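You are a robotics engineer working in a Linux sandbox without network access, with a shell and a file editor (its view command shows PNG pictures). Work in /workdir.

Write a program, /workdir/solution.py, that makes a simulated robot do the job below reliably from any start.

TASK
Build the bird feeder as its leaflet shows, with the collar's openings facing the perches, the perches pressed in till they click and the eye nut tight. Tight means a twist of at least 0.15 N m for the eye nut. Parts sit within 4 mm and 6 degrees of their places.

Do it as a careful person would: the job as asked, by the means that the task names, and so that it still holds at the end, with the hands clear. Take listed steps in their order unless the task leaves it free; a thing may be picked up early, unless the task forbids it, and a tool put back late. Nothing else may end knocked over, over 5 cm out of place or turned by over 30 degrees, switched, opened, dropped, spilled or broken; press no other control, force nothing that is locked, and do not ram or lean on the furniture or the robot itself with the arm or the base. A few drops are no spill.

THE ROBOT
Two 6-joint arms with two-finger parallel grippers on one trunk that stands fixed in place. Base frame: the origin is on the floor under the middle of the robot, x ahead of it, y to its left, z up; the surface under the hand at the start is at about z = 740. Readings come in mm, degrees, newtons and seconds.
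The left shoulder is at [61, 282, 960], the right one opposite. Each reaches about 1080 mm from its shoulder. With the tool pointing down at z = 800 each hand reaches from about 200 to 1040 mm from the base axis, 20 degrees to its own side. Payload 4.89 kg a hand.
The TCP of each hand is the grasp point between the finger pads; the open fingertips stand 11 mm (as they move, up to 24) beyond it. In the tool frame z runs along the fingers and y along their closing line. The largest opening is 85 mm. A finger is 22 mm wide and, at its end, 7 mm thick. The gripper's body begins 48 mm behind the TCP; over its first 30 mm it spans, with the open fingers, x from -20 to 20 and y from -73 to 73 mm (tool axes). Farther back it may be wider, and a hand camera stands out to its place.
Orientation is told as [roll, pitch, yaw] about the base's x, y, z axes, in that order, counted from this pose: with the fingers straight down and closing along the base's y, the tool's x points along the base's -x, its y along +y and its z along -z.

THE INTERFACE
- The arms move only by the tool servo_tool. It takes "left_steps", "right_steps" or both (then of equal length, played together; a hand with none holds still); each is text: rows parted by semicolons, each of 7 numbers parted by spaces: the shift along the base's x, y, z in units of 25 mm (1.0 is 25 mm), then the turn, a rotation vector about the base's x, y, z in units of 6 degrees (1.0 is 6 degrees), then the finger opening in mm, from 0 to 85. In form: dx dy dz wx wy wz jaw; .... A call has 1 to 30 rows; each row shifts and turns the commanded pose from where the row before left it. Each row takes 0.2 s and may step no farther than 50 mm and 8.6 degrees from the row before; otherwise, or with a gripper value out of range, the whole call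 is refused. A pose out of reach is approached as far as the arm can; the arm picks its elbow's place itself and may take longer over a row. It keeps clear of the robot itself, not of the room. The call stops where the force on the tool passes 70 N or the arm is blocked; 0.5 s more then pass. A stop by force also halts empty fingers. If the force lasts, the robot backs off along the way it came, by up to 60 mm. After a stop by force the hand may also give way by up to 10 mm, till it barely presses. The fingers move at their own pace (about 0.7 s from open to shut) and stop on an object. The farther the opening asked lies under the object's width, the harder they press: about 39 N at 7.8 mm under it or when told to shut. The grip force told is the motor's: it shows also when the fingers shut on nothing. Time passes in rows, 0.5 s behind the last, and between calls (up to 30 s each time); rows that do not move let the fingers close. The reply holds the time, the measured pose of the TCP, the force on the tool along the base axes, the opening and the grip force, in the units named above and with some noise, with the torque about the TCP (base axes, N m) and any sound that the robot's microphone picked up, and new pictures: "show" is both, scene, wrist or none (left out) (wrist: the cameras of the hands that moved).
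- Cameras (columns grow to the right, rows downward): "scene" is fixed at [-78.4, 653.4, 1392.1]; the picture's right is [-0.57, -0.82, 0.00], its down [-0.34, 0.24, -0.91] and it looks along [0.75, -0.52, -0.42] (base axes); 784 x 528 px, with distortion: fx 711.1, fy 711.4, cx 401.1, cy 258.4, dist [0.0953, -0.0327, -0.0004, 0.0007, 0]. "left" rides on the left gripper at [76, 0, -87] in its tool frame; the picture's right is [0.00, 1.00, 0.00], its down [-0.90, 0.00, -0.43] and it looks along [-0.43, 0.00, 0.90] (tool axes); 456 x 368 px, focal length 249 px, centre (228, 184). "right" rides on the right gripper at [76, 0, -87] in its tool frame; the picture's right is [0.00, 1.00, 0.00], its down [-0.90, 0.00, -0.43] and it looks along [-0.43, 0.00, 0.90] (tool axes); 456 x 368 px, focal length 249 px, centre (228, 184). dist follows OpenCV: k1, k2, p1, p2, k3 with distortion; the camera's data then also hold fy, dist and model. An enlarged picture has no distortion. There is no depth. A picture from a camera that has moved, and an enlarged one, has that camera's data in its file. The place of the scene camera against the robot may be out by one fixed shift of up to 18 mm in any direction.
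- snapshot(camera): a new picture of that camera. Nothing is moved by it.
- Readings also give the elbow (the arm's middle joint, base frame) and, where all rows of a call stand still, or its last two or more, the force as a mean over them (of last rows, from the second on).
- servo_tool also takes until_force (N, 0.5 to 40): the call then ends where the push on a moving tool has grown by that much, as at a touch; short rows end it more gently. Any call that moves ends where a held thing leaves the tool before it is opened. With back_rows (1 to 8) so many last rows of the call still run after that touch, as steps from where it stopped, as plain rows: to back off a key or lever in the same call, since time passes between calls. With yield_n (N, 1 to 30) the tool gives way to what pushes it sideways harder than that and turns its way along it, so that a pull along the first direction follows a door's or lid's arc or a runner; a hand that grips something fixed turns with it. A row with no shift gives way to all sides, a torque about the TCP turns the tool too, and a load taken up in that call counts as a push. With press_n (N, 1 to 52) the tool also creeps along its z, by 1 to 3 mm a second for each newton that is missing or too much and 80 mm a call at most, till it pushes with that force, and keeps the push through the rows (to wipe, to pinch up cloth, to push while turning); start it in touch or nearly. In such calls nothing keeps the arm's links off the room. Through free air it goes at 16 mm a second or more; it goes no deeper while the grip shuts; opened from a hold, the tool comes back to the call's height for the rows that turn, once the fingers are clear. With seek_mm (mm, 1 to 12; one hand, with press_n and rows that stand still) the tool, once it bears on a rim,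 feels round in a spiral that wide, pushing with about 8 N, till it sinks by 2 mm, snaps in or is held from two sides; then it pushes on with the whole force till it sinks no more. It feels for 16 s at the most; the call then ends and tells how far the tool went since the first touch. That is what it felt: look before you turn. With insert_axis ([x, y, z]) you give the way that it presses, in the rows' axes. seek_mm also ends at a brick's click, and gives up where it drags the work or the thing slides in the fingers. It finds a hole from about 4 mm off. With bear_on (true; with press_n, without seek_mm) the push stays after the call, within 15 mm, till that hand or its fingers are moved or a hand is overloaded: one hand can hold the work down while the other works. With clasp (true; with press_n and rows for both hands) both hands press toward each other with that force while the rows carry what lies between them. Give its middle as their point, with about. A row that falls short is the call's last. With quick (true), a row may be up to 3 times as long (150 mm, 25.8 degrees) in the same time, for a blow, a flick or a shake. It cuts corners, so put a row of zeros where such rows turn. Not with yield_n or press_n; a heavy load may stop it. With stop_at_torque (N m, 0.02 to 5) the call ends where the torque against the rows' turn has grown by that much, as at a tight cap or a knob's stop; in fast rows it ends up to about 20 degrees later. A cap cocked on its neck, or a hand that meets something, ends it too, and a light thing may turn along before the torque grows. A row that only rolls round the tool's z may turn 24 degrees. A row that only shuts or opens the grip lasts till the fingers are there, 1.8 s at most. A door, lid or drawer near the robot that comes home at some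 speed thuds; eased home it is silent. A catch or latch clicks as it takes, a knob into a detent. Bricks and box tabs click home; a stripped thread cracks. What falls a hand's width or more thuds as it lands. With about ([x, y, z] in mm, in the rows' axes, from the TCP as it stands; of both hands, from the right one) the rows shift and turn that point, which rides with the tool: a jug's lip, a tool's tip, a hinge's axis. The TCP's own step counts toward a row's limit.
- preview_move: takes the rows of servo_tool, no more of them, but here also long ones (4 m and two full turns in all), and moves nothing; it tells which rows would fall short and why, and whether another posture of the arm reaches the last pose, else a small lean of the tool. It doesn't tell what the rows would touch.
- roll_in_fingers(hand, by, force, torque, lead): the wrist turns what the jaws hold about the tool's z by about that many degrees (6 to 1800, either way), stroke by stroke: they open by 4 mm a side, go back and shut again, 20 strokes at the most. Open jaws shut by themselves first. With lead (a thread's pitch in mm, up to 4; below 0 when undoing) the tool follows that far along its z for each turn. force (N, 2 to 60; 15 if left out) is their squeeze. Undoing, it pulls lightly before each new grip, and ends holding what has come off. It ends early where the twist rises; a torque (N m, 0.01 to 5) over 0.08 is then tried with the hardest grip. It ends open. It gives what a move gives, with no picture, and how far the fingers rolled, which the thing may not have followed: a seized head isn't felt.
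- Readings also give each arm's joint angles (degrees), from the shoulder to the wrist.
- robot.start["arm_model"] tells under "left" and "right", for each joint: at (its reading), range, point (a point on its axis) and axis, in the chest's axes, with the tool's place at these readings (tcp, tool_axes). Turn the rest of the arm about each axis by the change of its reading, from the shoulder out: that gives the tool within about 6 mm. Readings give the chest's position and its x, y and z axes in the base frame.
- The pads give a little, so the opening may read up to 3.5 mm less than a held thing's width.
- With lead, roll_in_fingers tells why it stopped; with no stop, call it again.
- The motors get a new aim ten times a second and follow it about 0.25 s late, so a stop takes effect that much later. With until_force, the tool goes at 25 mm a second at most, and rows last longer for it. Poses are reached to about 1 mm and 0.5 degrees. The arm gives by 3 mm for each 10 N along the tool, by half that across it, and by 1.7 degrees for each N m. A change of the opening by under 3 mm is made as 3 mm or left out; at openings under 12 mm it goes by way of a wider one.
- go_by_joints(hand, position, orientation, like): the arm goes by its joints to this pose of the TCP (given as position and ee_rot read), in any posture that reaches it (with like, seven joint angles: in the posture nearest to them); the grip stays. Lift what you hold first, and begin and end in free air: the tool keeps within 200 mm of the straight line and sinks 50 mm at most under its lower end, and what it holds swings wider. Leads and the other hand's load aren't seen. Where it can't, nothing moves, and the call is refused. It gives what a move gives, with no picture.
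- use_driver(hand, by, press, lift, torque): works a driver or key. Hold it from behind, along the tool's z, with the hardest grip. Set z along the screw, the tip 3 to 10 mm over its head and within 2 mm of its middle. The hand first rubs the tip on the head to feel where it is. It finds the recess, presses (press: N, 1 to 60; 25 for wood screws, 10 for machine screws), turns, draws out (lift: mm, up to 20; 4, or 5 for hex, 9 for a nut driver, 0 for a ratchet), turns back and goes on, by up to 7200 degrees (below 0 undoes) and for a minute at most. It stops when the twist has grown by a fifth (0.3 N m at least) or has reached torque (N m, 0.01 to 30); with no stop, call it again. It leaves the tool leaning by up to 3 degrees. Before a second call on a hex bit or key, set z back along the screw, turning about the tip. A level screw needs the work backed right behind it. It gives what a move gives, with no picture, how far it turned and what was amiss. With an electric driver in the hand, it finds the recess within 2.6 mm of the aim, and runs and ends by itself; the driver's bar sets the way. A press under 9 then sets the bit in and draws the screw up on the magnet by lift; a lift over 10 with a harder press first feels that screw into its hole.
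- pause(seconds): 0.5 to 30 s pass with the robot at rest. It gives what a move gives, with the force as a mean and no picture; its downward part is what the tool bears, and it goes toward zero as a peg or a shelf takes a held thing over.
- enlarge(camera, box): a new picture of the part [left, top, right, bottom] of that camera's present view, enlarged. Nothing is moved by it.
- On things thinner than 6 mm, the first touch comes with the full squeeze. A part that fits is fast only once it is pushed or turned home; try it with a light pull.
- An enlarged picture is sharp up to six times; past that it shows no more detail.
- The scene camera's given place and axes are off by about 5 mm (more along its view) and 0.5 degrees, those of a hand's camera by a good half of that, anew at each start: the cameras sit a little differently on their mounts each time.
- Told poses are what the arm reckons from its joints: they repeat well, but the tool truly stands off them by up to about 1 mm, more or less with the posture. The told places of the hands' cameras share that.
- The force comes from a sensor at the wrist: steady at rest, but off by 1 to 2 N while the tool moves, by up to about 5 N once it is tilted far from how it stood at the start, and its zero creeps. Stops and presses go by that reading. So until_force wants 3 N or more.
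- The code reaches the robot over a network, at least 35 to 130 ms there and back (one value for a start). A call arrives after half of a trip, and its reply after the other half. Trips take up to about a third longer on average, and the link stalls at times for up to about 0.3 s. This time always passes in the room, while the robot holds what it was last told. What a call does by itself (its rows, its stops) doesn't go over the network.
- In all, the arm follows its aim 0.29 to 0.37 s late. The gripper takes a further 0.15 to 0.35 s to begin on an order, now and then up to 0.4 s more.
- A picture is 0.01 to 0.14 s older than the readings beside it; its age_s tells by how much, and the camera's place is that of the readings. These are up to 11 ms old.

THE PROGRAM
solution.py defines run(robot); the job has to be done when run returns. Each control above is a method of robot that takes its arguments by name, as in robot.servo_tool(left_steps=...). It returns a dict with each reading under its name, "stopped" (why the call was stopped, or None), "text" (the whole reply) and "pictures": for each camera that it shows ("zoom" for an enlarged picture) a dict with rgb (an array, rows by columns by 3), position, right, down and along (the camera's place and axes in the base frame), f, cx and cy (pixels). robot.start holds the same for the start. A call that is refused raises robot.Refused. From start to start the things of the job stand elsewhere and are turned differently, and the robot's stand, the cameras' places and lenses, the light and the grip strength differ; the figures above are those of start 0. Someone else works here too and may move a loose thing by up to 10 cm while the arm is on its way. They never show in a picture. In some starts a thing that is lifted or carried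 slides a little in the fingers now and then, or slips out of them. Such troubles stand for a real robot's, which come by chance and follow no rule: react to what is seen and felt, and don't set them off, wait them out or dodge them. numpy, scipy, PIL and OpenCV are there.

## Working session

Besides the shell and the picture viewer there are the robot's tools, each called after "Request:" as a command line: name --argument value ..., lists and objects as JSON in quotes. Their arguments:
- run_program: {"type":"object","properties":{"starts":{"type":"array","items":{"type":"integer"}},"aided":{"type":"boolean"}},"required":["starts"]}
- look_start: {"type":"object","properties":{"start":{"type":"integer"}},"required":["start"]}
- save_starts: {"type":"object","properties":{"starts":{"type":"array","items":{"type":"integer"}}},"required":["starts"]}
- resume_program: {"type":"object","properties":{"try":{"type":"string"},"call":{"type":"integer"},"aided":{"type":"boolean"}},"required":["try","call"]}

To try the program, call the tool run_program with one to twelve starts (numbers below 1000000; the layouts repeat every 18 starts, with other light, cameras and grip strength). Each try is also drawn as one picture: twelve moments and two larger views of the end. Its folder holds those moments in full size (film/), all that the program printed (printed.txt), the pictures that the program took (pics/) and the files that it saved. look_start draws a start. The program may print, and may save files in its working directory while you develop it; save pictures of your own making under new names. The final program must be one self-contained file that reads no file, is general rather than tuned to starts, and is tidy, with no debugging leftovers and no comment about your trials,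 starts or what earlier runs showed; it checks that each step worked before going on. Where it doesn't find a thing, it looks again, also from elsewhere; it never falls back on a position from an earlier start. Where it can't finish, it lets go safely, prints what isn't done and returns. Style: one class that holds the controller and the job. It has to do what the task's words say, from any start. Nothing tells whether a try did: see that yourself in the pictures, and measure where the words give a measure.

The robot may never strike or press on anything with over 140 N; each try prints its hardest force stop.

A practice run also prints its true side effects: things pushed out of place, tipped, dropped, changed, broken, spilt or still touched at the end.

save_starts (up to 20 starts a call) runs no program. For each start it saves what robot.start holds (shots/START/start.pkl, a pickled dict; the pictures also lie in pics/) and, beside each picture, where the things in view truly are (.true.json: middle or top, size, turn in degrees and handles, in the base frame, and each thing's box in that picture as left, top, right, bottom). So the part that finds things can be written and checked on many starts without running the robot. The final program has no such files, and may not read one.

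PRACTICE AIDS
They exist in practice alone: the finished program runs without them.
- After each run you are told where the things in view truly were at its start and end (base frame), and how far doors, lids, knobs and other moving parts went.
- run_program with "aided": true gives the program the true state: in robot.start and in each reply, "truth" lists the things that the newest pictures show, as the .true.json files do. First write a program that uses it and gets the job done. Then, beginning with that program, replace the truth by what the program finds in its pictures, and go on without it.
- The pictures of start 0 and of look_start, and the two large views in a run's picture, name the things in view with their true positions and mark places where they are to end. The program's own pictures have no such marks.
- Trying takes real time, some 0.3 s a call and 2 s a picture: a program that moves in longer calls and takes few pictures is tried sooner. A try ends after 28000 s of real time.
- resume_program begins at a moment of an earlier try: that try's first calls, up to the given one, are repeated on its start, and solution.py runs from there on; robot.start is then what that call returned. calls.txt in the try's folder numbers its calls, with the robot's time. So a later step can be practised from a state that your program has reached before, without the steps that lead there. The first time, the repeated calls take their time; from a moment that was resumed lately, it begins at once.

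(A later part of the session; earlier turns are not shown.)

View /workdir/scratch/a.png

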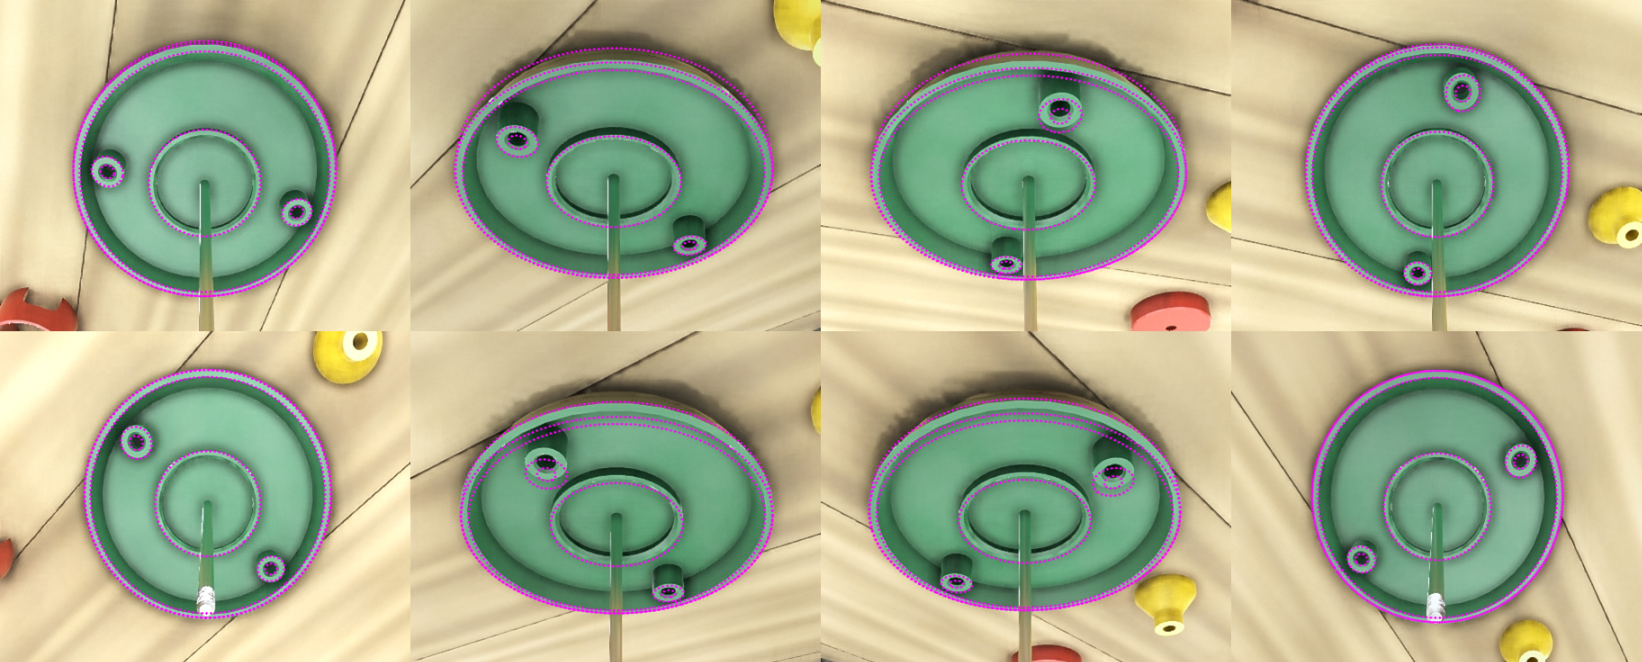

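```bash
cd /workdir; ls; wc -l src/*.py; cat build.sh; cat src/a_head.py
```

```text
build.sh
dev
main.py
pics
runs
scratch
shots
solution.py
src
start0
  201 src/a_head.py
  202 src/b_arm.py
  324 src/c_see.py
  206 src/d_look.py
  195 src/e_plan.py
  242 src/f_job.py
 1370 total
#!/bin/sh
# build.sh [hook.py]: main.py from src/, solution.py = main.py (+ hook)
cd /workdir && cat src/a_head.py src/b_arm.py src/c_see.py src/d_look.py src/e_plan.py src/f_job.py > main.py && cat main.py "$@" > solution.py && python3 -c "import solution" && wc -l main.py
"""Builds the bird feeder as its leaflet shows.

Lengths are in mm and angles in degrees. A pose is a 4 x 4 matrix; a part's own frame has
its origin in the middle of its underside and its z along its axis.
"""
import itertools
from types import SimpleNamespace

import cv2
import numpy as np
from scipy.spatial.transform import Rotation


def pose(position=(0, 0, 0), turn=(0, 0, 0)):
    """The pose at a position, turned by a rotation vector."""
    matrix = np.eye(4)
    matrix[:3, :3] = cv2.Rodrigues(np.radians(np.array(turn, float)))[0]
    matrix[:3, 3] = position
    return matrix


def inverse(place):
    return np.linalg.inv(place)


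def carry(place, points):
    """Points of a frame, told in the frame that its pose is told in."""
    return np.asarray(points, float) @ place[:3, :3].T + place[:3, 3]


def raised(place, height):
    return pose((0, 0, height)) @ place


def turn_of(place):
    """The rotation vector of a pose."""
    return Rotation.from_matrix(place[:3, :3]).as_rotvec(degrees=True)


def yaw_of(place):
    return np.degrees(np.arctan2(-place[0, 1], place[1, 1]))


def wrapped(angle, period=360):
    return (angle + period / 2) % period - period / 2


def sine(angle):
    return np.sin(np.radians(angle))


def cosine(angle):
    return np.cos(np.radians(angle))


def tool_pose(position, angles):
    """The tool's pose for a position and the roll, pitch and yaw that the robot tells."""
    matrix = pose(position)
    matrix[:3, :3] = Rotation.from_euler('xyz', angles, degrees=True).as_matrix() * (-1, 1, -1)
    return matrix


def angles_of(tool):
    return Rotation.from_matrix(tool[:3, :3] * (-1, 1, -1)).as_euler('xyz', degrees=True)


def circle(radius, height, count=48, x=0):
    angles = np.arange(count) * 360 / count
    return np.c_[x + radius * cosine(angles), radius * sine(angles), np.full(count, height)]


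def hull(*profile, place=pose(), count=48):
    """The corners of a convex solid of revolution, from its (radius, height) profile."""
    return carry(place, np.vstack([circle(radius, height, count) for radius, height in profile]))


def skin(*profile, place=pose()):
    """Points some 7 mm apart on the surface that a (radius, height) profile sweeps."""
    stations = [profile[-1]]
    for start, end in zip(profile, profile[1:]):
        count = int(np.hypot(*np.subtract(end, start)) / 7) + 1
        stations.extend(np.linspace(start, end, count, endpoint=False))
    return carry(place, np.vstack([circle(r, z, int(r * .9) + 3) for r, z in stations]))


def describe(**figures):
    """A kind of part.

    colour, solids, bore and creases give its looks and surface its bulk. rests lists how it
    can lie, as (tilt, yaw after which it looks the same, height over the table). It is
    gripped across width, depth behind the fingertips, which stay above its height floor,
    with the tool leaning by one of leans; if it lies on its side, at its height waist.
    seat is its height in the feeder and entry its height when it first meets the feeder.
    """
    part = SimpleNamespace(**{'bore': (), 'creases': (), 'flat': False, 'keyed': False,
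                              'entry': ROD_TIP, **figures})
    part.corners = np.vstack(part.solids)
    part.radius = np.hypot(*part.surface[:, :2].T).max()
    part.height = part.surface[:, 2].max()
    part.middle = np.array([0, 0, (part.corners[:, 2].min() + part.corners[:, 2].max()) / 2])
    return part


ROD_TIP = 178
SOCKET_OFFSET = 58
PERCH_BAR = pose((0, 0, 30), (90, 0, 0))
NUT_EYE = [pose((0, 0, 27), (30 * k, 0, 0)) @ pose((0, 12, 0)) for k in range(12)]
PARTS = {
    'dish': describe(
        colour='green', solids=[hull((77.8, 8), (77.8, 16), count=96)], keyed=True,
        creases=[circle(77.8, 16, 96), circle(74.3, 16, 96), circle(34, 10)]
        + [circle(r, 19, 20, side * SOCKET_OFFSET) for r in (9, 4) for side in (1, -1)],
        surface=np.vstack([skin((78, 0), (78, 16), (66, 18), (48, 18), (34, 10)),
                           skin((3, 10), (3, ROD_TIP))]),
        rests=[(0, 0, 0)], width=6, depth=12, floor=65, leans=(38, 32, 45), seat=0),
    'cone': describe(
        colour='yellow',
        solids=[hull((19.5, 0), (19.5, 4.4), (9, 17.5)), hull((9, 17.5), (9, 28))],
        creases=[circle(9, 28, 24), circle(4, 28, 16)],
        surface=skin((19.5, 0), (19.5, 4.4), (9, 17.5), (9, 28)),
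        rests=[(0, 0, 0), (114, 360, 0)],
        width=18, depth=8, floor=16.4, leans=(38, 43), waist=23, seat=6),
    'collar': describe(
        colour='red', solids=[hull((28.9, 0), (28.9, 40))], keyed=True,
        bore=[circle(22, 0), circle(22, 28), circle(26.8, 40)], creases=[circle(28.9, 40)],
        surface=skin((29, 0), (29, 40)), rests=[(0, 0, 0), (90, 180, 0)],
        width=58, depth=10, floor=17.3, leans=(38, 43), waist=24, seat=6),
    'perch': describe(
        colour='black', keyed=True, flat=True,
        solids=[hull((6, -30), (6, 30), place=PERCH_BAR, count=24),
                hull((7, 10), (7, 30), count=24), hull((3.5, 0), (3.5, 10), count=12)],
        surface=np.vstack([skin((6, -30), (6, 30), place=PERCH_BAR),
                           skin((3.5, 0), (3.5, 10), (7, 10), (7, 30))]),
        rests=[(0, 180, 6), (90, 360, 0)],
        width=14, depth=7, floor=18.4, leans=(30, 38, -30, -38), waist=30, seat=11, entry=19),
    'tube': describe(
        colour='pale', solids=[hull((25, 0), (25, 100))],
        bore=[circle(22, 0), circle(22, 100)], creases=[circle(25, 100), circle(22, 100)],
        surface=skin((25, 0), (25, 100)), rests=[(0, 0, 0), (90, 180, 0)],
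        width=50, depth=14, floor=70, leans=(30, 38, 45), waist=70, seat=34),
    'top': describe(
        colour='red', solids=[hull((29, 0), (29, 13), (28, 14))], creases=[circle(4, 14, 16)],
        surface=skin((29, 0), (29, 14), (4, 14)), rests=[(0, 0, 0)],
        width=58, depth=7, floor=2, leans=(25, 32, 38), waist=7, seat=126),
    'roof': describe(
        colour='green',
        solids=[hull((60, 0), (60, 3.4), (14, 25), count=72), hull((14, 25), (14, 37))],
        creases=[circle(14, 37, 32), circle(4, 37, 16)],
        surface=skin((60, 0), (60, 3.4), (14, 25), (14, 37)), rests=[(0, 0, 0)],
        width=27, depth=7, floor=25.7, leans=(20, 28, 35), waist=31, seat=131),
    'nut': describe(
        colour='yellow', keyed=False, flat=True,
        solids=[hull((12.5, 0), (12.5, 12), (5, 16), count=32)]
        + [hull((2.4, -3.6), (2.4, 3.6), place=piece, count=10) for piece in NUT_EYE],
        surface=np.vstack([skin((12.5, 0), (12.5, 12), (5, 16))]
                          + [skin((2.4, 0), place=piece) for piece in NUT_EYE]),
        rests=[(108.5, 360, 0), (0, 180, 0)],
        width=5, depth=8, floor=19, leans=(0, 20, -20, 35, -35), waist=7, seat=174),
}
ORDER = ('cone', 'collar', 'perch 1', 'perch 2', 'tube', 'top', 'roof', 'nut')
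HANDS = ('left', 'right')


def part_of(name):
    return PARTS[name.split()[0]]


def fingertip(gap):
    """How far the fingertips stand beyond the TCP."""
    return np.sqrt(57 ** 2 - (gap / 2 - 5) ** 2) - 33


def hand_boxes(gap):
    """Boxes round the pad, finger, link, palm, body, plug and camera, for y >= 0."""
    tip, y = fingertip(gap), gap / 2
    return np.array([[(-11, y, tip - 20), (11, y + 8, tip)],
                     [(-13.5, y, tip - 40), (13.5, y + 15, tip - 20)],
                     [(-19, max(y - 12, 0), -46), (19, y + 28, tip - 38)],
                     [(-20, 0, -100), (20, max(66, y + 32), -46)],
                     [(-38, 0, -145), (38, 42, -100)],
                     [(-57, 0, -125), (-33, 20, -85)],
                     [(35, 0, -132), (101, 16, -84)]])


class FeederBuilder:
    """Finds the parts with the hand cameras and puts them together."""

    def __init__(self, robot):
        self.robot = robot
        self.reading = robot.start
        self.sounds = []
        self.table = 740.
        self.arms = {hand: self.describe_arm(hand) for hand in HANDS}
        self.places = {}
        self.mounted = {}
        self.block = np.empty((0, 3))
        self.clutter = np.empty((0, 3))
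        self.cells = np.stack(np.meshgrid(np.arange(400., 1300, 10), np.arange(-800., 700, 10),
                                          indexing='ij'), -1)
        self.room = np.zeros(self.cells.shape[:2])
```

```bash
cd /workdir; cat src/b_arm.py
```

```text
    # ---- The arms

    def describe_arm(self, hand):
        model, picture = self.reading['arm_model'][hand], self.reading['pictures'][hand]
        points, across = np.array(model['point']), np.array(model['axis'][1])
        flat = points - np.outer(points @ across, across)
        lengths = np.linalg.norm(np.diff(flat[[1, 3, 4, 6]], axis=0), axis=1)
        return SimpleNamespace(
            base=points[0] + self.reading['chest position'], upper=lengths[0], fore=lengths[1],
            link=abs((points[6] - points[5]) @ model['axis'][5]),
            tool=abs((model['tcp'] - points[5]) @ model['axis'][6]),
            offset=(points[6] - points[0]) @ across,
            mount=inverse(self.measured(hand)) @ self.told_camera(picture), correction=pose(),
            lens=(picture['f'], np.array([picture['cx'], picture['cy']]), picture['rgb'].shape),
            wood=np.array([.11, .22, 5.2]), aim=self.measured(hand), jaw=85., load=None)

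    def measured(self, hand):
        return tool_pose(self.reading[hand + '_position'], self.reading[hand + '_ee_rot'])

    def gap(self, hand):
        return self.reading[hand + '_finger_gap']

    def force(self, hand):
        return np.array(self.reading.get(hand + '_mean force', self.reading[hand + '_ft_force']))

    def servo(self, hand, steps, **options):
        """Plays steps (shift in mm, turn in degrees); tells whether they ran to their end."""
        arm = self.arms[hand]
        rows = ['%.4f %.4f %.4f %.4f %.4f %.4f ' % (*np.divide(step, (25, 25, 25, 6, 6, 6)),)
                + '%.1f' % arm.jaw for step in steps]
        for first in range(0, len(rows), 30):
            try:
                self.reading = self.robot.servo_tool(
                    **{hand + '_steps': ';'.join(rows[first:first + 30])}, **options)
            except self.robot.Refused as refusal:
                raise RuntimeError(f'a move was refused: {refusal}') from refusal
            self.sounds.append(str(self.reading.get('heard', '')))
            if self.reading['stopped']:
                arm.aim = self.measured(hand)
                return False
        return True

    @staticmethod
    def between(start, end, step, turn=8.):
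        """Tool poses from start to end, no farther apart than step and turn."""
        first, last = np.r_[start[:3, 3], angles_of(start)], np.r_[end[:3, 3], angles_of(end)]
        change = np.abs(last - first)
        count = int(max(np.linalg.norm(change[:3]) / step,
                        np.hypot(change[4], change[3] + change[5]) / turn)) + 1
        return [tool_pose(row[:3], row[3:]) for row in np.linspace(first, last, count + 1)]

    def glide(self, hand, target, step=35., rest=0, **options):
        """Moves the tool straight to a pose; tells whether it got there without a stop."""
        arm = self.arms[hand]
        path = self.between(arm.aim, target, step)
        steps = [np.r_[after[:3, 3] - before[:3, 3], turn_of(after @ inverse(before))]
                 for before, after in zip(path, path[1:])]
        if not self.servo(hand, steps + [np.zeros(6)] * rest, **options):
            return False
        arm.aim, reached = target.copy(), self.measured(hand)
        if np.linalg.norm(self.force(hand)) < 3:
            if np.linalg.norm(reached[:3, 3] - target[:3, 3]) > 1.2:
                arm.aim[:3, 3] = reached[:3, 3]
            if np.linalg.norm(turn_of(reached @ inverse(target))) > 1.2:
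                arm.aim[:3, :3] = reached[:3, :3]
        return True

    def move(self, hand, target, step=35., rest=1):
        """Moves through free air."""
        arrived = self.glide(hand, target, step, rest)
        self.check_hold(hand)
        if not arrived:
            raise RuntimeError(f'the {hand} arm was stopped: {self.reading["stopped"]}')

    def set_jaw(self, hand, opening):
        self.arms[hand].jaw = min(opening, 85)
        self.servo(hand, [np.zeros(6)] * 4)

    def check_hold(self, hand):
        arm = self.arms[hand]
        if arm.load and self.gap(hand) < arm.load.width - min(4, arm.load.width / 2):
            name, arm.load = arm.load.name, None
            raise RuntimeError(f'the {name} slipped out of the fingers')

    def links(self, hand, tool):
        """The reach and the roll that a pose leaves to spare, and the axes of the links."""
        arm, ahead = self.arms[hand], tool[:3, 2]
        wrist = tool[:3, 3] - arm.tool * ahead - arm.base
        bearing = np.degrees(np.arctan2(wrist[1], wrist[0]) - np.arcsin(
            np.clip(arm.offset / np.hypot(*wrist[:2]), -1, 1)))
        out = np.array([cosine(bearing), sine(bearing), 0])
        across = np.array([-out[1], out[0], 0])
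        link = np.array([-ahead[2] * across[1], ahead[2] * across[0], ahead @ out])
        link /= np.linalg.norm(link)
        joint = wrist - arm.link * link
        span = np.hypot(joint @ out, joint[2])
        bend = (arm.upper ** 2 + span ** 2 - arm.fore ** 2) / (2 * arm.upper * span)
        slope = np.arctan2(joint[2], joint @ out) + np.arccos(min(bend, 1))
        elbow = arm.upper * (np.cos(slope) * out + (0, 0, np.sin(slope)))
        roll = np.degrees(np.arctan2(link @ tool[:3, 1], -link @ tool[:3, 0]))
        roll = max(abs(roll), abs(bearing - yaw_of(tool)))
        side = arm.offset * across
        axes = np.array([(elbow, joint - side), (joint - 1.1 * side, joint),
                         (joint - 15 * link, wrist), (wrist - 15 * ahead, wrist + 70 * ahead)])
        return arm.upper + arm.fore - span, 168 - roll, axes + arm.base

    def clearances(self, hand, tool, gap, cloud, load=None):
        """Room left round the hand's boxes, the arm's links and the load; None if out of reach."""
        reach, roll, axes = self.links(hand, tool)
        if reach < 3 or roll < 0:
            return None
        near = carry(inverse(tool), cloud)
        near = near[np.einsum('ij,ij->i', near, near) < 220 ** 2]
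        low, high = hand_boxes(gap).transpose(1, 0, 2)
        folded = np.c_[near[:, 0], np.abs(near[:, 1]), near[:, 2]][:, None]
        outside = np.maximum(np.maximum(low - folded, folded - high), 0)
        boxes = np.sqrt(np.einsum('ijk,ijk->ij', outside, outside).min(0, initial=1e4))
        up = tool[2, :3]
        bottoms = (np.minimum(low * up, high * up) @ (1, 0, 1) - high[:, 1] * abs(up[1])
                   + tool[2, 3] - self.table)
        offsets = cloud[cloud[:, 2] > axes[..., 2].min() - 110][:, None] - axes[:, 0]
        along = axes[:, 1] - axes[:, 0]
        share = np.clip((offsets * along).sum(2) / (along * along).sum(1), 0, 1)
        links = np.linalg.norm(offsets - share[..., None] * along, axis=2).min(0, initial=200)
        links = np.minimum(links, axes[..., 2].min(1) - self.table) - 52
        room = np.r_[np.minimum(boxes, bottoms) - (1, 1, 2, 4, 4, 4, 4), links]
        if load:
            part, local = part_of(load.name), carry(inverse(load.grip), near)
            apart = np.maximum(np.hypot(*local[:, :2].T) - part.radius,
                               np.abs(local[:, 2] - part.height / 2) - part.height / 2)
            bottom = carry(tool @ load.grip, part.surface)[:, 2].min() - self.table
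            room = np.r_[room, min(apart.min(initial=100), bottom)]
        return room

    def strain(self, hand, tool, gap, cloud, rise=0):
        """How awkward a pose and the way straight up from it are; infinite if impossible."""
        reach, roll, _ = self.links(hand, tool)
        reach = min(reach, self.links(hand, raised(tool, rise))[0])
        if reach < 4 or roll < 0:
            return np.inf
        least = np.inf
        for height in np.linspace(0, rise, int(rise / 35) + 1 + (rise > 0)):
            least = np.minimum(least, self.clearances(hand, raised(tool, height), gap, cloud))
            if least.min() <= 0:
                return np.inf
        crowding = (1.5 / (least[:2] + 2)).sum() + 12 / (least[2:].min() + 3)
        return crowding + 20 / reach + ((168 - roll) / 120) ** 2

    def obstacles(self, without=None):
        """Points on everything that stands on the table, but for one part."""
        return np.vstack([self.block, self.clutter] + [
            carry(place, part_of(name).surface)
            for name, place in self.things().items() if name != without])

    def things(self):
        """The poses of all parts that are not in a hand."""
        held = [arm.load.name for arm in self.arms.values() if arm.load]
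        return {**{name: place for name, place in self.places.items() if name not in held},
                **{name: self.places['dish'] @ seat for name, seat in self.mounted.items()}}

    def within_reach(self, hand, tool):
        """The pose, drawn toward the shoulder as far as it takes to reach it."""
        inward = (self.arms[hand].base - tool[:3, 3]) * (1, 1, 0)
        while self.links(hand, tool)[0] < 3.5:
            tool = pose(inward / np.linalg.norm(inward) * 6) @ tool
        return tool

    def travel(self, hand, target):
        """Takes a hand up, over everything in its way, and down to a pose."""
        arm = self.arms[hand]
        self.park(HANDS[hand == 'left'])
        cloud, gap = self.obstacles(), self.gap(hand)

        def room(start, end, load):
            rooms = (self.clearances(hand, tool, gap, cloud, load)
                     for tool in self.between(start, end, 25, 10))
            return (-np.inf if found is None else found.min() for found in rooms)

        lowest = min(arm.aim[2, 3], target[2, 3])
        for margin, level in itertools.product((14, 6) if arm.load else (35, 14, 6),
                                               lowest + np.arange(0, 350, 25)):
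            first, second = (self.within_reach(hand, raised(end, max(level - end[2, 3], 0)))
                             for end in (arm.aim, target))
            if (all(found > margin for found in room(first, second, arm.load))
                    and all(found > -1 for found in room(second, target, None))):
                break
        else:
            raise RuntimeError(f'the {hand} hand finds no free way')
        for stop in (first, second, target):
            if np.abs(stop - arm.aim).max() > .01:
                self.move(hand, stop, 25 if arm.load else 40)

    def park(self, hand):
        """Draws a hand back to its own side, above everything on the table."""
        arm = self.arms[hand]
        home = tool_pose((430, arm.base[1] * 1.1, self.table + 330), (0, 0, 0))
        if np.linalg.norm(arm.aim[:3, 3] - home[:3, 3]) > 20:
            rise = self.table + 300 - arm.aim[2, 3]
            if rise > 10:
                self.move(hand, self.within_reach(hand, raised(arm.aim, rise)), 45, 0)
            self.move(hand, home, 45, 0)
```

```bash
cd /workdir; cat src/c_see.py
```

```text
    # ---- The cameras

    @staticmethod
    def told_camera(picture):
        camera = pose(picture['position'])
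        camera[:3, :3] = np.c_[picture['right'], picture['down'], picture['along']]
        return camera

    def camera(self, view):
        return view.told @ self.arms[view.hand].correction

    def project(self, view, points):
        """Where points show in a picture, as (column, row) from its first pixel's middle."""
        camera = self.camera(view)
        local = (points - camera[:3, 3]) @ camera[:3, :3]
        return view.centre - .5 + view.focal * local[..., :2] / np.maximum(local[..., 2:], 5)

    def point_at(self, view, pixel, height):
        """The point at a height that a pixel shows."""
        camera = self.camera(view)
        ray = camera[:3, :3] @ np.r_[(pixel + .5 - view.centre) / view.focal, 1]
        return camera[:3, 3] + ray * (height - camera[2, 3]) / min(ray[2], -.05)

    def scale(self, view, point):
        """Pixels to the mm at a point."""
        camera = self.camera(view)
        return view.focal / max((point - camera[:3, 3]) @ camera[:3, 2], 5)

    @staticmethod
    def sample(image, pixels, outside=0):
        pixels = np.asarray(pixels, np.float32)
        flat = pixels.reshape(-1, pixels.shape[-2], 2)
        values = cv2.remap(image, flat, None, cv2.INTER_LINEAR, borderValue=(outside,) * 3)
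        return values.reshape(pixels.shape[:-1] + image.shape[2:])

    @staticmethod
    def fill(mask, pixels, value=1):
        corners = np.round(np.clip(pixels, -5000, 5000) * 16).astype(np.int32)
        cv2.fillConvexPoly(mask, cv2.convexHull(corners), value, shift=4)

    def picture(self, hand, around=None):
        """A picture of a hand's camera, enlarged to the given points if there are any."""
        arm = self.arms[hand]
        if around is None:
            data = self.robot.snapshot(camera=hand)['pictures'][hand]
        else:
            focal, centre, (rows, columns, _) = arm.lens
            pixels = self.project(SimpleNamespace(hand=hand, focal=focal, centre=centre,
                                                  told=self.measured(hand) @ arm.mount), around)
            size = np.array([columns, rows])
            half = size / 2 * np.clip(((np.ptp(pixels, axis=0) * 1.2 + 14) / size).max(), .17, 1)
            middle = np.clip((pixels.min(0) + pixels.max(0)) / 2, half, size - half)
            box = [int(round(edge)) for edge in np.r_[middle - half, middle + half]]
            data = self.robot.enlarge(camera=hand, box=box)['pictures']['zoom']
        return self.develop(hand, data, self.gap(hand))

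    def develop(self, hand, data, gap):
        """A picture with its camera, the colours in it and what the fingers leave open."""
        arm, told = self.arms[hand], self.told_camera(data)
        view = SimpleNamespace(hand=hand, told=told, tool=told @ inverse(arm.mount),
                               focal=data['f'], centre=np.array([data['cx'], data['cy']]),
                               open=np.ones(data['rgb'].shape[:2], np.float32))
        for box, side in itertools.product(hand_boxes(gap)[:4], (1, -1)):
            corners = np.array(list(itertools.product(*(box + [[-.7], [.7]]).T))) * (1, side, 1)
            self.fill(view.open, self.project(view, carry(view.tool, corners)), 0)
        rgb = cv2.GaussianBlur(data['rgb'].astype(np.float32), (0, 0), .8)
        red, green, blue = np.log(rgb + 12).transpose(2, 0, 1)
        view.tones = np.dstack([red - green, green - blue, (red + green + blue) / 3])
        warm, gold, light = view.tones.transpose(2, 0, 1)
        wood = (np.abs(warm - .14) < .14) & (np.abs(gold - .28) < .15) & (light > 4.4)
        if wood.mean() > .1:
            arm.wood = np.median(view.tones[wood], axis=0)
        warm, gold, light = (view.tones - arm.wood.astype(np.float32)).transpose(2, 0, 1)

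        def over(value, limit, softness):
            return np.clip(.5 + (value - limit) / softness, 0, 1)

        greenish, dark = over(-warm, .27, .12), over(-light, .45, .3)
        grey = over(-.85 * gold - .5 * warm, .1, .08) * (1 - greenish) * over(-warm, -.1, .1)
        reddish = over(warm, .3, .2) * over(-gold, -.35, .2)
        yellowish = over(gold, .22, .2) * (1 - greenish) * over(-warm, -.55, .2)
        sooty = over(-light, .9, .3) * (1 - np.maximum.reduce([greenish, reddish, yellowish]))
        view.colours = {'green': greenish, 'red': reddish, 'yellow': yellowish,
                        'black': np.maximum(grey * dark, sooty), 'pale': grey * (1 - dark)}
        view.colours['wood'] = np.maximum(1 - sum(view.colours.values()), 0)
        return view

    def silhouette(self, view, part, place, shape, corner=(0, 0)):
        """The pixels that a part covers, in a window of the picture."""
        mask = np.zeros(shape, np.uint8)
        for solid in part.solids:
            self.fill(mask, self.project(view, carry(place, solid)) - corner)
        if len(part.bore):
            through = np.ones(shape, np.uint8)
            for rim in part.bore:
                opening = np.zeros(shape, np.uint8)
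                self.fill(opening, self.project(view, carry(place, rim)) - corner)
                through &= opening
            mask[through > 0] = 0
        return mask

    def hide(self, view, things):
        """Marks what these parts cover as not to be used."""
        for name, place in things.items():
            mask = self.silhouette(view, part_of(name), place, view.open.shape)
            view.open[cv2.dilate(mask, np.ones((9, 9))) > 0] = 0

    def showing(self, view, part, place):
        """The share of a part that lies in the open part of a picture."""
        return self.sample(view.open, self.project(view, carry(place, part.corners))).mean()

    # ---- Finding the parts

    def resting(self, part, rest, yaw, middle):
        """The pose of a part that rests on the table with its middle over a point."""
        place = pose(turn=(0, 0, yaw)) @ pose(turn=(0, rest[0], 0))
        place[:2, 3] = middle[:2] - carry(place, part.middle)[:2]
        corners = part.surface if rest[0] == 0 else part.corners
        place[2, 3] = self.table + rest[2] - carry(place, corners)[:, 2].min()
        return place

    def match(self, view, part, place, slack):
        """Slides a part to where it fits a picture best; gives the fit (up to 1) and the pose."""
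        middle = carry(place, part.middle)
        scale = self.scale(view, middle)
        band, play = int(max(4 * scale, 2)), int(slack * scale) + 1
        pixels = self.project(view, carry(place, part.corners))
        corner = np.floor(pixels.min(0)) - band - 1
        columns, rows = (pixels.max(0) - corner).astype(int) + band + 3
        if max(columns, rows) > 700:
            return -1, place
        mask = self.silhouette(view, part, place, (rows, columns), corner)
        disc = cv2.getStructuringElement(cv2.MORPH_ELLIPSE, (2 * band + 1,) * 2)
        outer = (cv2.dilate(mask, disc) - mask).astype(np.float32)
        inner = mask - .7 * cv2.erode(mask, disc).astype(np.float32)
        window = np.float32([[1, 0, play - corner[0]], [0, 1, play - corner[1]]])
        colour, pale, known = (
            cv2.warpAffine(layer, window, (columns + 2 * play, rows + 2 * play))
            for layer in (view.colours[part.colour], view.colours['pale'], view.open))
        scores = (cv2.matchTemplate(colour * known, inner / max(inner.sum(), 1), cv2.TM_CCORR)
                  + cv2.matchTemplate((1 - np.maximum(colour, pale / 2)) * known,
                                      outer / max(outer.sum(), 1), cv2.TM_CCORR) - 1)
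        _, score, _, best = cv2.minMaxLoc(scores)
        pixel = self.project(view, middle) + best - play
        return score, pose(self.point_at(view, pixel, middle[2]) - middle) @ place

    def candidates(self, view, part):
        """Resting poses of a part that fit a picture, best first, each with its fit."""
        rows, columns = view.open.shape
        size = np.linalg.norm(np.ptp(part.corners, axis=0)) / 4
        spread = size * self.scale(view, self.point_at(
            view, np.array([columns / 2, rows / 3]), self.table)) / 2
        colour = view.colours[part.colour] * view.open
        blobs = (cv2.GaussianBlur(colour, (0, 0), spread)
                 - cv2.GaussianBlur(colour, (0, 0), 2.5 * spread))
        peaks = np.argwhere((blobs > .1) & (blobs >= cv2.dilate(blobs, np.ones((9, 9)))))
        peaks = [peak[::-1] for peak in sorted(peaks, key=lambda peak: -blobs[tuple(peak)])
                 if self.on_table(self.point_at(view, peak[::-1], self.table + part.middle[2]))]
        found = []
        for peak, rest in itertools.product(peaks[:10], part.rests):
            height = carry(self.resting(part, rest, 0, np.zeros(3)), part.middle)[2]
            middle, best, yaws = self.point_at(view, peak, height), 0, range(0, rest[1] + 1, 30)
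            for slack, step in ((size, 10), (6, 4), (3, 0)):
                (score, place), best = max(
                    ((self.match(view, part, self.resting(part, rest, yaw, middle), slack), yaw)
                     for yaw in yaws), key=lambda option: option[0][0])
                middle = carry(place, part.middle)
                yaws = (best - step, best, best + step) if rest[1] else (0,)
                if score < .1:
                    break
            found.append((score - .06 * (rest is not part.rests[0]), place))
        return sorted(found, key=lambda option: -option[0])

    def on_table(self, point):
        """Whether a point lies where a part of the job can be."""
        if not self.room.any():
            return True
        row, column = np.round((point[:2] - self.cells[0, 0]) / 10).astype(int)
        return self.room[max(row - 2, 0):max(row + 3, 0), max(column - 2, 0):max(column + 3, 0)].any()

    def search(self, name, views, near=None):
        """The pose in which a loose part fits the pictures best, or None."""
        part, best, least = part_of(name), None, .3
        others = [(part_of(other), place) for other, place in self.things().items()
                  if other != name and part_of(other).colour == part.colour]
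        for view in views:
            for score, place in self.candidates(view, part)[:5]:
                middle = carry(place, part.middle)
                if score < least or any(
                        np.linalg.norm(carry(there, other.middle) - middle) < 25
                        and (other is part or self.match(view, other, there, 6)[0] > score - .1)
                        for other, there in others):
                    continue
                scores = [self.match(other, part, place, 10)[0] for other in views
                          if other is not view and self.showing(other, part, place) > .99]
                score = (score + sum(scores)) / (1.15 + len(scores))
                if near is not None:
                    score -= max(np.linalg.norm(middle - near) - 120, 0) / 1500
                if score > least:
                    best, least = place, score
        return best

    def contour(self, view, part, place, creases):
        """Points on a part's edges, their normals in the picture, and which are its outline."""
        loops = []
        for solid in part.solids:
            points = carry(place, solid)
            corners = cv2.convexHull(self.project(view, points).astype(np.float32),
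                                     returnPoints=False)[:, 0]
            loops.append((points[corners], True))
        eye = carry(inverse(place), self.camera(view)[:3, 3])
        loops += [(carry(place, crease), False) for crease in part.creases
                  if creases and eye[2] > crease[0, 2] + 10]
        covered = self.silhouette(view, part, place, view.open.shape).astype(np.float32)
        found = []
        for points, outline in loops:
            points = np.vstack([points, points[:1]])
            pixels = self.project(view, points)
            sides = np.diff(pixels, axis=0)
            run = np.r_[0, np.cumsum(np.linalg.norm(sides, axis=1) + 1e-6)]
            index = np.interp(np.arange(.1, run[-1], 5), run, np.arange(len(run)))
            whole, share = index.astype(int), (index % 1)[:, None]
            normals = sides[whole, ::-1] * (1, -1) / np.diff(run)[whole, None]
            at = pixels[whole] + share * sides[whole]
            normals *= np.sign(((at - pixels.mean(0)) * normals).sum(1))[:, None]
            keep = self.sample(view.open, at) > .99
            if outline:
                keep &= self.sample(covered, at + 2.5 * normals) < .3
            points = points[whole] * (1 - share) + points[whole + 1] * share
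            found.append(np.c_[points, normals, np.full(len(at), outline)][keep])
        found = np.vstack(found)
        return found[:, :3], found[:, 3:5], found[:, 5] > 0

    def edges(self, view, colour, pixels, normals, outline, width):
        """How far along its normal each point finds its edge, and how clear that edge is."""
        steps = np.arange(-np.ceil(width) - 2.5, np.ceil(width) + 2.6, .5)
        lines = pixels[:, None] + steps[:, None] * normals[:, None]
        tones, own = self.sample(view.tones, lines), self.sample(view.colours[colour], lines)
        strength = np.linalg.norm(tones[:, 5:-3] - tones[:, 3:-5], axis=2)
        strength *= self.sample(view.open, lines[:, 4:-4]) > .99
        leaving = np.maximum(own[:, :-8] - own[:, 8:], 0)
        steps = steps[4:-4]
        liking = np.where(outline[:, None], .15 + leaving, 1) * np.exp(-(steps / width) ** 2)
        best = np.argmax((np.sqrt(strength) * liking)[:, 1:-1], axis=1) + 1
        rows = np.arange(len(best))
        for _ in range(2):
            around = np.clip(best[:, None] + (0, -1, 1), 1, len(steps) - 2)
            best = around[rows, strength[rows[:, None], around].argmax(1)]
        before, peak, after = (strength[rows, best + k] for k in (-1, 0, 1))
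        between = (after - before) / np.maximum(4 * peak - 2 * before - 2 * after, 1e-6)
        return steps[best] + .5 * np.clip(between, -1, 1), np.clip(peak / .05 - .3, 0, 1)

    def fit(self, views, part, place, spread, axes=pose(), widths=(6, 4, 3, 2, 1.2, .8, .6),
            singly=None):
        """Fits a part's edges to pictures; gives its pose and the share of edges that agree.

        spread tells how far the pose may be off, along and about the given axes. Where singly
        gives the part's pose before the camera in each picture, the camera's seat on its hand
        is fitted as well.
        """
        arm, middle = self.arms[views[0].hand], carry(place, part.middle)
        pivot = pose(middle - axes[:3, 3]) @ axes
        start = inverse(pivot) @ place
        stiffness = 1 / np.square(np.r_[spread, (3, 3, 3, .5, .5, .5) if singly else [1e-6] * 6])
        change, agreeing = np.zeros(12), 0
        for width in widths:
            if singly:
                arm.correction = pose(change[6:9], change[9:])
            normal, pull, votes = np.diag(stiffness), -stiffness * change, [0]
            for index, view in enumerate(views):
                scale, camera = self.scale(view, middle), self.camera(view)
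                guess = camera @ singly[index] if singly else place
                points, normals, outline = self.contour(view, part, guess, width <= 2)
                if len(points) < 5:
                    continue
                pixels, reach = self.project(view, points), max(width * scale, 1.5)
                misses, clear = self.edges(view, part.colour, pixels, normals, outline, reach)
                weights = clear / (1 + (2.5 * misses / reach) ** 2)
                weights *= min(60 / len(points), 1) / (.25 + (.15 * scale) ** 2)
                points = carry(place @ inverse(guess), points)
                misses += ((pixels - self.project(view, points)) * normals).sum(1)
                local = carry(inverse(camera), points)
                slope = np.c_[normals, -(normals * local[:, :2]).sum(1) / local[:, 2]]
                slope *= view.focal / local[:, 2:]
                turned = slope @ camera[:3, :3].T @ pivot[:3, :3]
                lever = carry(inverse(pivot), points) - change[:3]
                jacobian = np.c_[turned, np.radians(np.cross(lever, turned)),
                                 -slope, -np.radians(np.cross(local, slope))]
                normal += jacobian.T @ (jacobian * weights[:, None])
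                pull += jacobian.T @ (misses * weights)
                votes.extend(clear * (np.abs(misses) < .6 + .35 * scale))
            change += np.linalg.solve(normal, pull)
            place, agreeing = pivot @ pose(change[:3], change[3:6]) @ start, np.mean(votes)
        return place, agreeing

    def socket_yaw(self, view, place):
        """The dish's pose, turned so that its x runs through the two dark socket holes."""
        yaws = np.arange(-90, 90)
        spots = np.vstack([circle(r, 19, 8, side * SOCKET_OFFSET)
                           for r in (6.8, 1.5) for side in (1, -1)])
        pixels = self.project(view, np.array([carry(place @ pose(turn=(0, 0, yaw)), spots)
                                              for yaw in yaws]))
        light, known = self.sample(view.tones, pixels)[..., 2], self.sample(view.open, pixels)
        contrast = ((light[:, :16] - light[:, 16:]) * known[:, :16] * known[:, 16:]).sum(1)
        return place @ pose(turn=(0, 0, yaws[np.argmax(contrast)]))

    def arch_yaw(self, views, place):
        """The collar's pose, turned so that its x runs through the arches, and how sure that is."""
        wall = np.vstack([circle(28.9, height, 240) for height in (2, 4, 6)])
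        yaws = np.arange(-90, 90, .5)
        sideways = np.array([-sine(yaws), cosine(yaws), 0 * yaws])
        evidence = 0
        for view in views:
            eye = carry(inverse(place), self.camera(view)[:3, 3])
            rays = eye - wall
            facing = (rays * wall)[:, :2].sum(1) / 28.9 > .15 * np.linalg.norm(rays, axis=1)
            ground = wall - rays * (wall[:, 2:] / rays[:, 2:])
            pixels = self.project(view, carry(place, wall))
            hole = (.5 - self.sample(view.colours['red'], pixels)) * self.sample(view.open, pixels)
            opening = np.maximum(np.abs(wall @ sideways), np.abs(ground @ sideways)) < 12
            evidence += (hole * facing) @ opening
        best = np.convolve(np.r_[evidence[-3:], evidence, evidence[:3]], np.ones(7), 'valid')
        return place @ pose(turn=(0, 0, yaws[np.argmax(best)])), evidence.max() / 48
```

```bash
cd /workdir; cat src/d_look.py
```

```text
    # ---- Looking

    def viewpoint(self, hand, point, distance, yaw, lean, name=None):
        """A free tool pose, near the wished yaw and lean, from which the camera sees a point."""
        arm, cloud = self.arms[hand], self.obstacles()
        others = self.obstacles(name) if name else np.empty((0, 3))
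        others = others[others[:, 2] > point[2] + 10] - point
        yaw += np.degrees(np.arctan2(*(point - arm.base)[1::-1])) / 2
        options = sorted((abs(turn - yaw) / 40 + abs(tilt - lean) / 20 + 2 * (far - 1), turn, tilt, far)
                         for turn in range(-120, 121, 15) for tilt in (0, 12, 25, 38)
                         for far in (1, 1.25, 1.6))
        best, least = None, np.inf
        for cost, turn, tilt, far in options:
            if cost > least:
                break
            tool = tool_pose((0, 0, 0), (0, -tilt, turn))
            ray = carry(tool, (-.2, 0, .98))
            tool[:3, 3] = point - ray * distance * far - carry(tool, arm.mount[:3, 3])
            room = self.clearances(hand, tool, 85, cloud)
            if room is None or room.min() < 25:
                continue
            in_sight = np.linalg.norm(np.cross(others, ray), axis=1) < 35
            cost += min(in_sight.sum() / 30, 2) + 10 / self.links(hand, tool)[0]
            if cost < least:
                best, least = tool, cost
        if best is None:
            raise RuntimeError(f'the {hand} camera finds no place to look from')
        return best

    def look(self, hand, point, distance, yaw, lean, name=None):
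        self.arms[hand].jaw = 85
        self.travel(hand, self.viewpoint(hand, point, distance, yaw, lean, name))

    def survey(self, yaw=0):
        """Looks over the whole table for the parts that are loose and for what else stands there."""
        views = []
        for hand, x, y in (('left', 760, 280), ('left', 950, 280), ('left', 760, 0),
                           ('right', 950, 0), ('right', 950, -300), ('right', 760, -300)):
            self.look(hand, np.array([x, y, self.table]), 390, yaw, 12 * (x > 900))
            views.append(self.picture(hand))
        ground = np.dstack([self.cells, np.full(self.room.shape, self.table)])
        bare = np.max([self.sample(view.colours['wood'] * view.open, self.project(view, ground))
                       for view in views], axis=0) > .6
        bare = cv2.morphologyEx(bare.astype(np.uint8), cv2.MORPH_OPEN, np.ones((3, 3)))
        top = cv2.morphologyEx(bare, cv2.MORPH_CLOSE, np.ones((19, 19)))
        self.room = top.astype(float)
        names = [name for name in ('dish',) + ORDER if name not in self.mounted]
        self.places = {name: place for name, place in self.places.items() if name == 'dish'}
        for name in names + names:
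            place = self.search(name, views)
            if place is not None:
                self.places[name] = self.alike(name, place)
        for view in views:
            self.hide(view, self.things())
        seen = np.max([self.sample(view.open, self.project(view, ground)) for view in views], axis=0)
        foreign = cv2.morphologyEx(((seen > .9) & (bare == 0)).astype(np.uint8), cv2.MORPH_OPEN,
                                   np.ones((2, 2)))
        self.room = 10 * cv2.distanceTransform(top & (1 - foreign), cv2.DIST_L2, 5)
        depth = 10 * cv2.distanceTransform(foreign, cv2.DIST_L2, 5)
        behind = (depth > 0) & (depth < 110) & (np.cumsum(bare, axis=0) > 5)
        behind &= np.indices(behind.shape).sum(0) % 2 == 0
        self.clutter = np.c_[self.cells[behind], self.table + 2 * depth[behind]]
        self.find_block()

    def alike(self, name, place):
        """Keeps the dish's yaw, which its outline does not show."""
        if name == 'dish' and name in self.places:
            return pose(place[:3, 3], (0, 0, yaw_of(self.places[name])))
        return place

    def find_block(self):
        """Notes where the block is, while both perches stand in it."""
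        perches = [self.places.get(name) for name in ORDER if name.startswith('perch')]
        if all(place is not None and place[2, 2] > .9 for place in perches):
            first, second = (place[:3, 3] for place in perches)
            yaw = np.degrees(np.arctan2(*(second - first)[1::-1]))
            place = pose((*(first + second)[:2] / 2, self.table + 16), (0, 0, yaw))
            self.block = carry(place, np.mgrid[-65:66:10, -25:26:10, :1].reshape(3, -1).T)

    def spot(self, hand, name):
        """Brings the places of a part and of its neighbours up to date from one picture."""
        view, found = self.picture(hand), False
        for other in sorted(self.places, key=lambda other: other != name):
            part, place = part_of(other), self.places[other]
            if other != name and self.showing(view, part, place) < .99:
                continue
            score, shifted = self.match(view, part, place, 6)
            if score < .6 or other == name != 'dish':
                better = self.search(other, [view], place[:3, 3])
                if better is not None and self.match(view, part, better, 1)[0] > score + .03:
                    self.places[other] = shifted = self.alike(other, better)
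                    score = .6
            if other == name and score > .35:
                self.places[name], found = shifted, True
        self.find_block()
        return found

    def close_up(self, hand, name, place):
        """An enlarged picture of a part, without what other parts hide of it."""
        part = part_of(name)
        view = self.picture(hand, carry(place, part.corners))
        eye = self.camera(view)[:3, 3]

        def distance(other, there):
            return np.linalg.norm(carry(there, part_of(other).middle) - eye)

        self.hide(view, {other: there for other, there in self.things().items()
                         if other not in (name, 'dish')
                         and (name == 'dish' or distance(other, there) < distance(name, place))})
        return view

    def find(self, hand, name, yaw=0, lean=0):
        """Brings a hand's camera over a part, looking elsewhere if it is not where it was."""
        part = part_of(name)
        for turn in (0, 45, -45, 0):
            if name not in self.places:
                self.survey(turn)
            if name in self.places:
                self.look(hand, carry(self.places[name], part.middle), 190 + 1.5 * part.radius,
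                          yaw + turn, lean, name)
                if self.spot(hand, name):
                    return
                if turn:
                    self.survey(turn)
        raise RuntimeError(f'the {name} is not to be seen')

    def fit_resting(self, views, name, place, slack=1):
        """Fits a part that rests on the table, starting from about where it is."""
        part = part_of(name)
        rest = min(part.rests, key=lambda rest: abs(cosine(rest[0]) - place[2, 2]))
        heading = np.degrees(np.arctan2(*place[1::-1, 2])) if rest[0] % 180 else yaw_of(place)
        place = self.resting(part, rest, heading, carry(place, part.middle))
        turn = 8 if part.keyed or part.flat or rest[0] % 180 else .1
        spread = ((6, 6, 1.5, 12 * part.flat + .1, 2, turn) if rest[0] % 180
                  else (6, 6, slack, .1 * slack, .1 * slack, turn))
        return self.fit(views, part, place, spread, pose(turn=(0, 0, heading)))

    def fit_dish(self, view, slack=1):
        place = self.match(view, PARTS['dish'], self.places['dish'], 12)[1]
        place = self.socket_yaw(view, self.fit_resting([view], 'dish', place, slack)[0])
        return self.fit_resting([view], 'dish', place, slack)

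    def measure(self, hand, name):
        """Finds the exact pose of a part on the table, with the hand that is to use it."""
        part = part_of(name)
        self.find(hand, name, *(-40, 25) * (name == 'collar'))
        views = [self.close_up(hand, name, self.places[name])]
        place, agreeing = (self.fit_dish(views[0]) if name == 'dish'
                           else self.fit_resting(views, name, self.places[name]))
        if name == 'collar' or part.flat or place[2, 2] < .9:
            self.look(hand, carry(place, part.middle), 190 + 1.5 * part.radius, 40, 25, name)
            views.append(self.close_up(hand, name, place))
            place, agreeing = self.fit_resting(views, name, place)
        if agreeing < .5:
            raise RuntimeError(f'the {name} does not look as expected')
        if name == 'collar' and place[2, 2] > .9:
            place, sureness = self.arch_yaw(views, place)
            if sureness < .1:
                raise RuntimeError('the arches of the collar are not to be seen')
        self.places[name] = place

    def calibrate(self, hand):
        """Finds from views of the dish how a camera sits on its hand; gives the table's height."""
        dish, views, singly = PARTS['dish'], [], []
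        self.arms[hand].correction = pose()
        self.find(hand, 'dish', -55)
        for yaw, lean in ((-35, 38), (35, 38), (55, 0), (None, None)):
            views.append(self.close_up(hand, 'dish', self.places['dish']))
            place = self.fit_dish(views[-1], 6)[0]
            singly.append(inverse(self.camera(views[-1])) @ place)
            self.places['dish'] = place
            if yaw:
                self.look(hand, place[:3, 3], 300, yaw, lean, 'dish')
        level = pose(place[:3, 3], (0, 0, yaw_of(place)))
        self.places['dish'], agreeing = self.fit(views, dish, level, (9, 9, 9, .1, .1, 5),
                                                 widths=[.8] * 5, singly=singly)
        if agreeing < .7:
            raise RuntimeError('the views of the dish do not agree')
        return self.places['dish'][2, 3]

    def follow_dish(self, hand):
        """Measures the dish again from where the hand is."""
        load = self.arms[hand].load
        view = self.close_up(hand, 'dish', self.places['dish'])
        if load:
            self.hide(view, {load.name: view.tool @ load.grip})
        place, agreeing = self.fit_resting([view], 'dish', self.places['dish'], .7)
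        if agreeing < .5:
            raise RuntimeError('the dish is not where it was')
        self.places['dish'] = place

    def see_load(self, hand, grip, freedom):
        """How the held part seems to sit in the fingers, and the share of edges that agree."""
        part = part_of(self.arms[hand].load.name)
        view = self.picture(hand, carry(self.measured(hand) @ grip, part.corners))
        place, agreeing = self.fit([view], part, view.tool @ grip,
                                   (freedom, .3, freedom, .5, 2 * freedom, .5), view.tool)
        return inverse(view.tool) @ place, agreeing

    def follow_load(self, hand):
        """Allows for the held part having slid in the fingers since it was last seen."""
        load = self.arms[hand].load
        seen, agreeing = self.see_load(hand, load.seen, 2)
        if agreeing > .3 and (np.linalg.norm((seen - load.seen)[:3, 3]) > .8):
            load.grip, load.seen = seen @ inverse(load.seen) @ load.grip, seen
```

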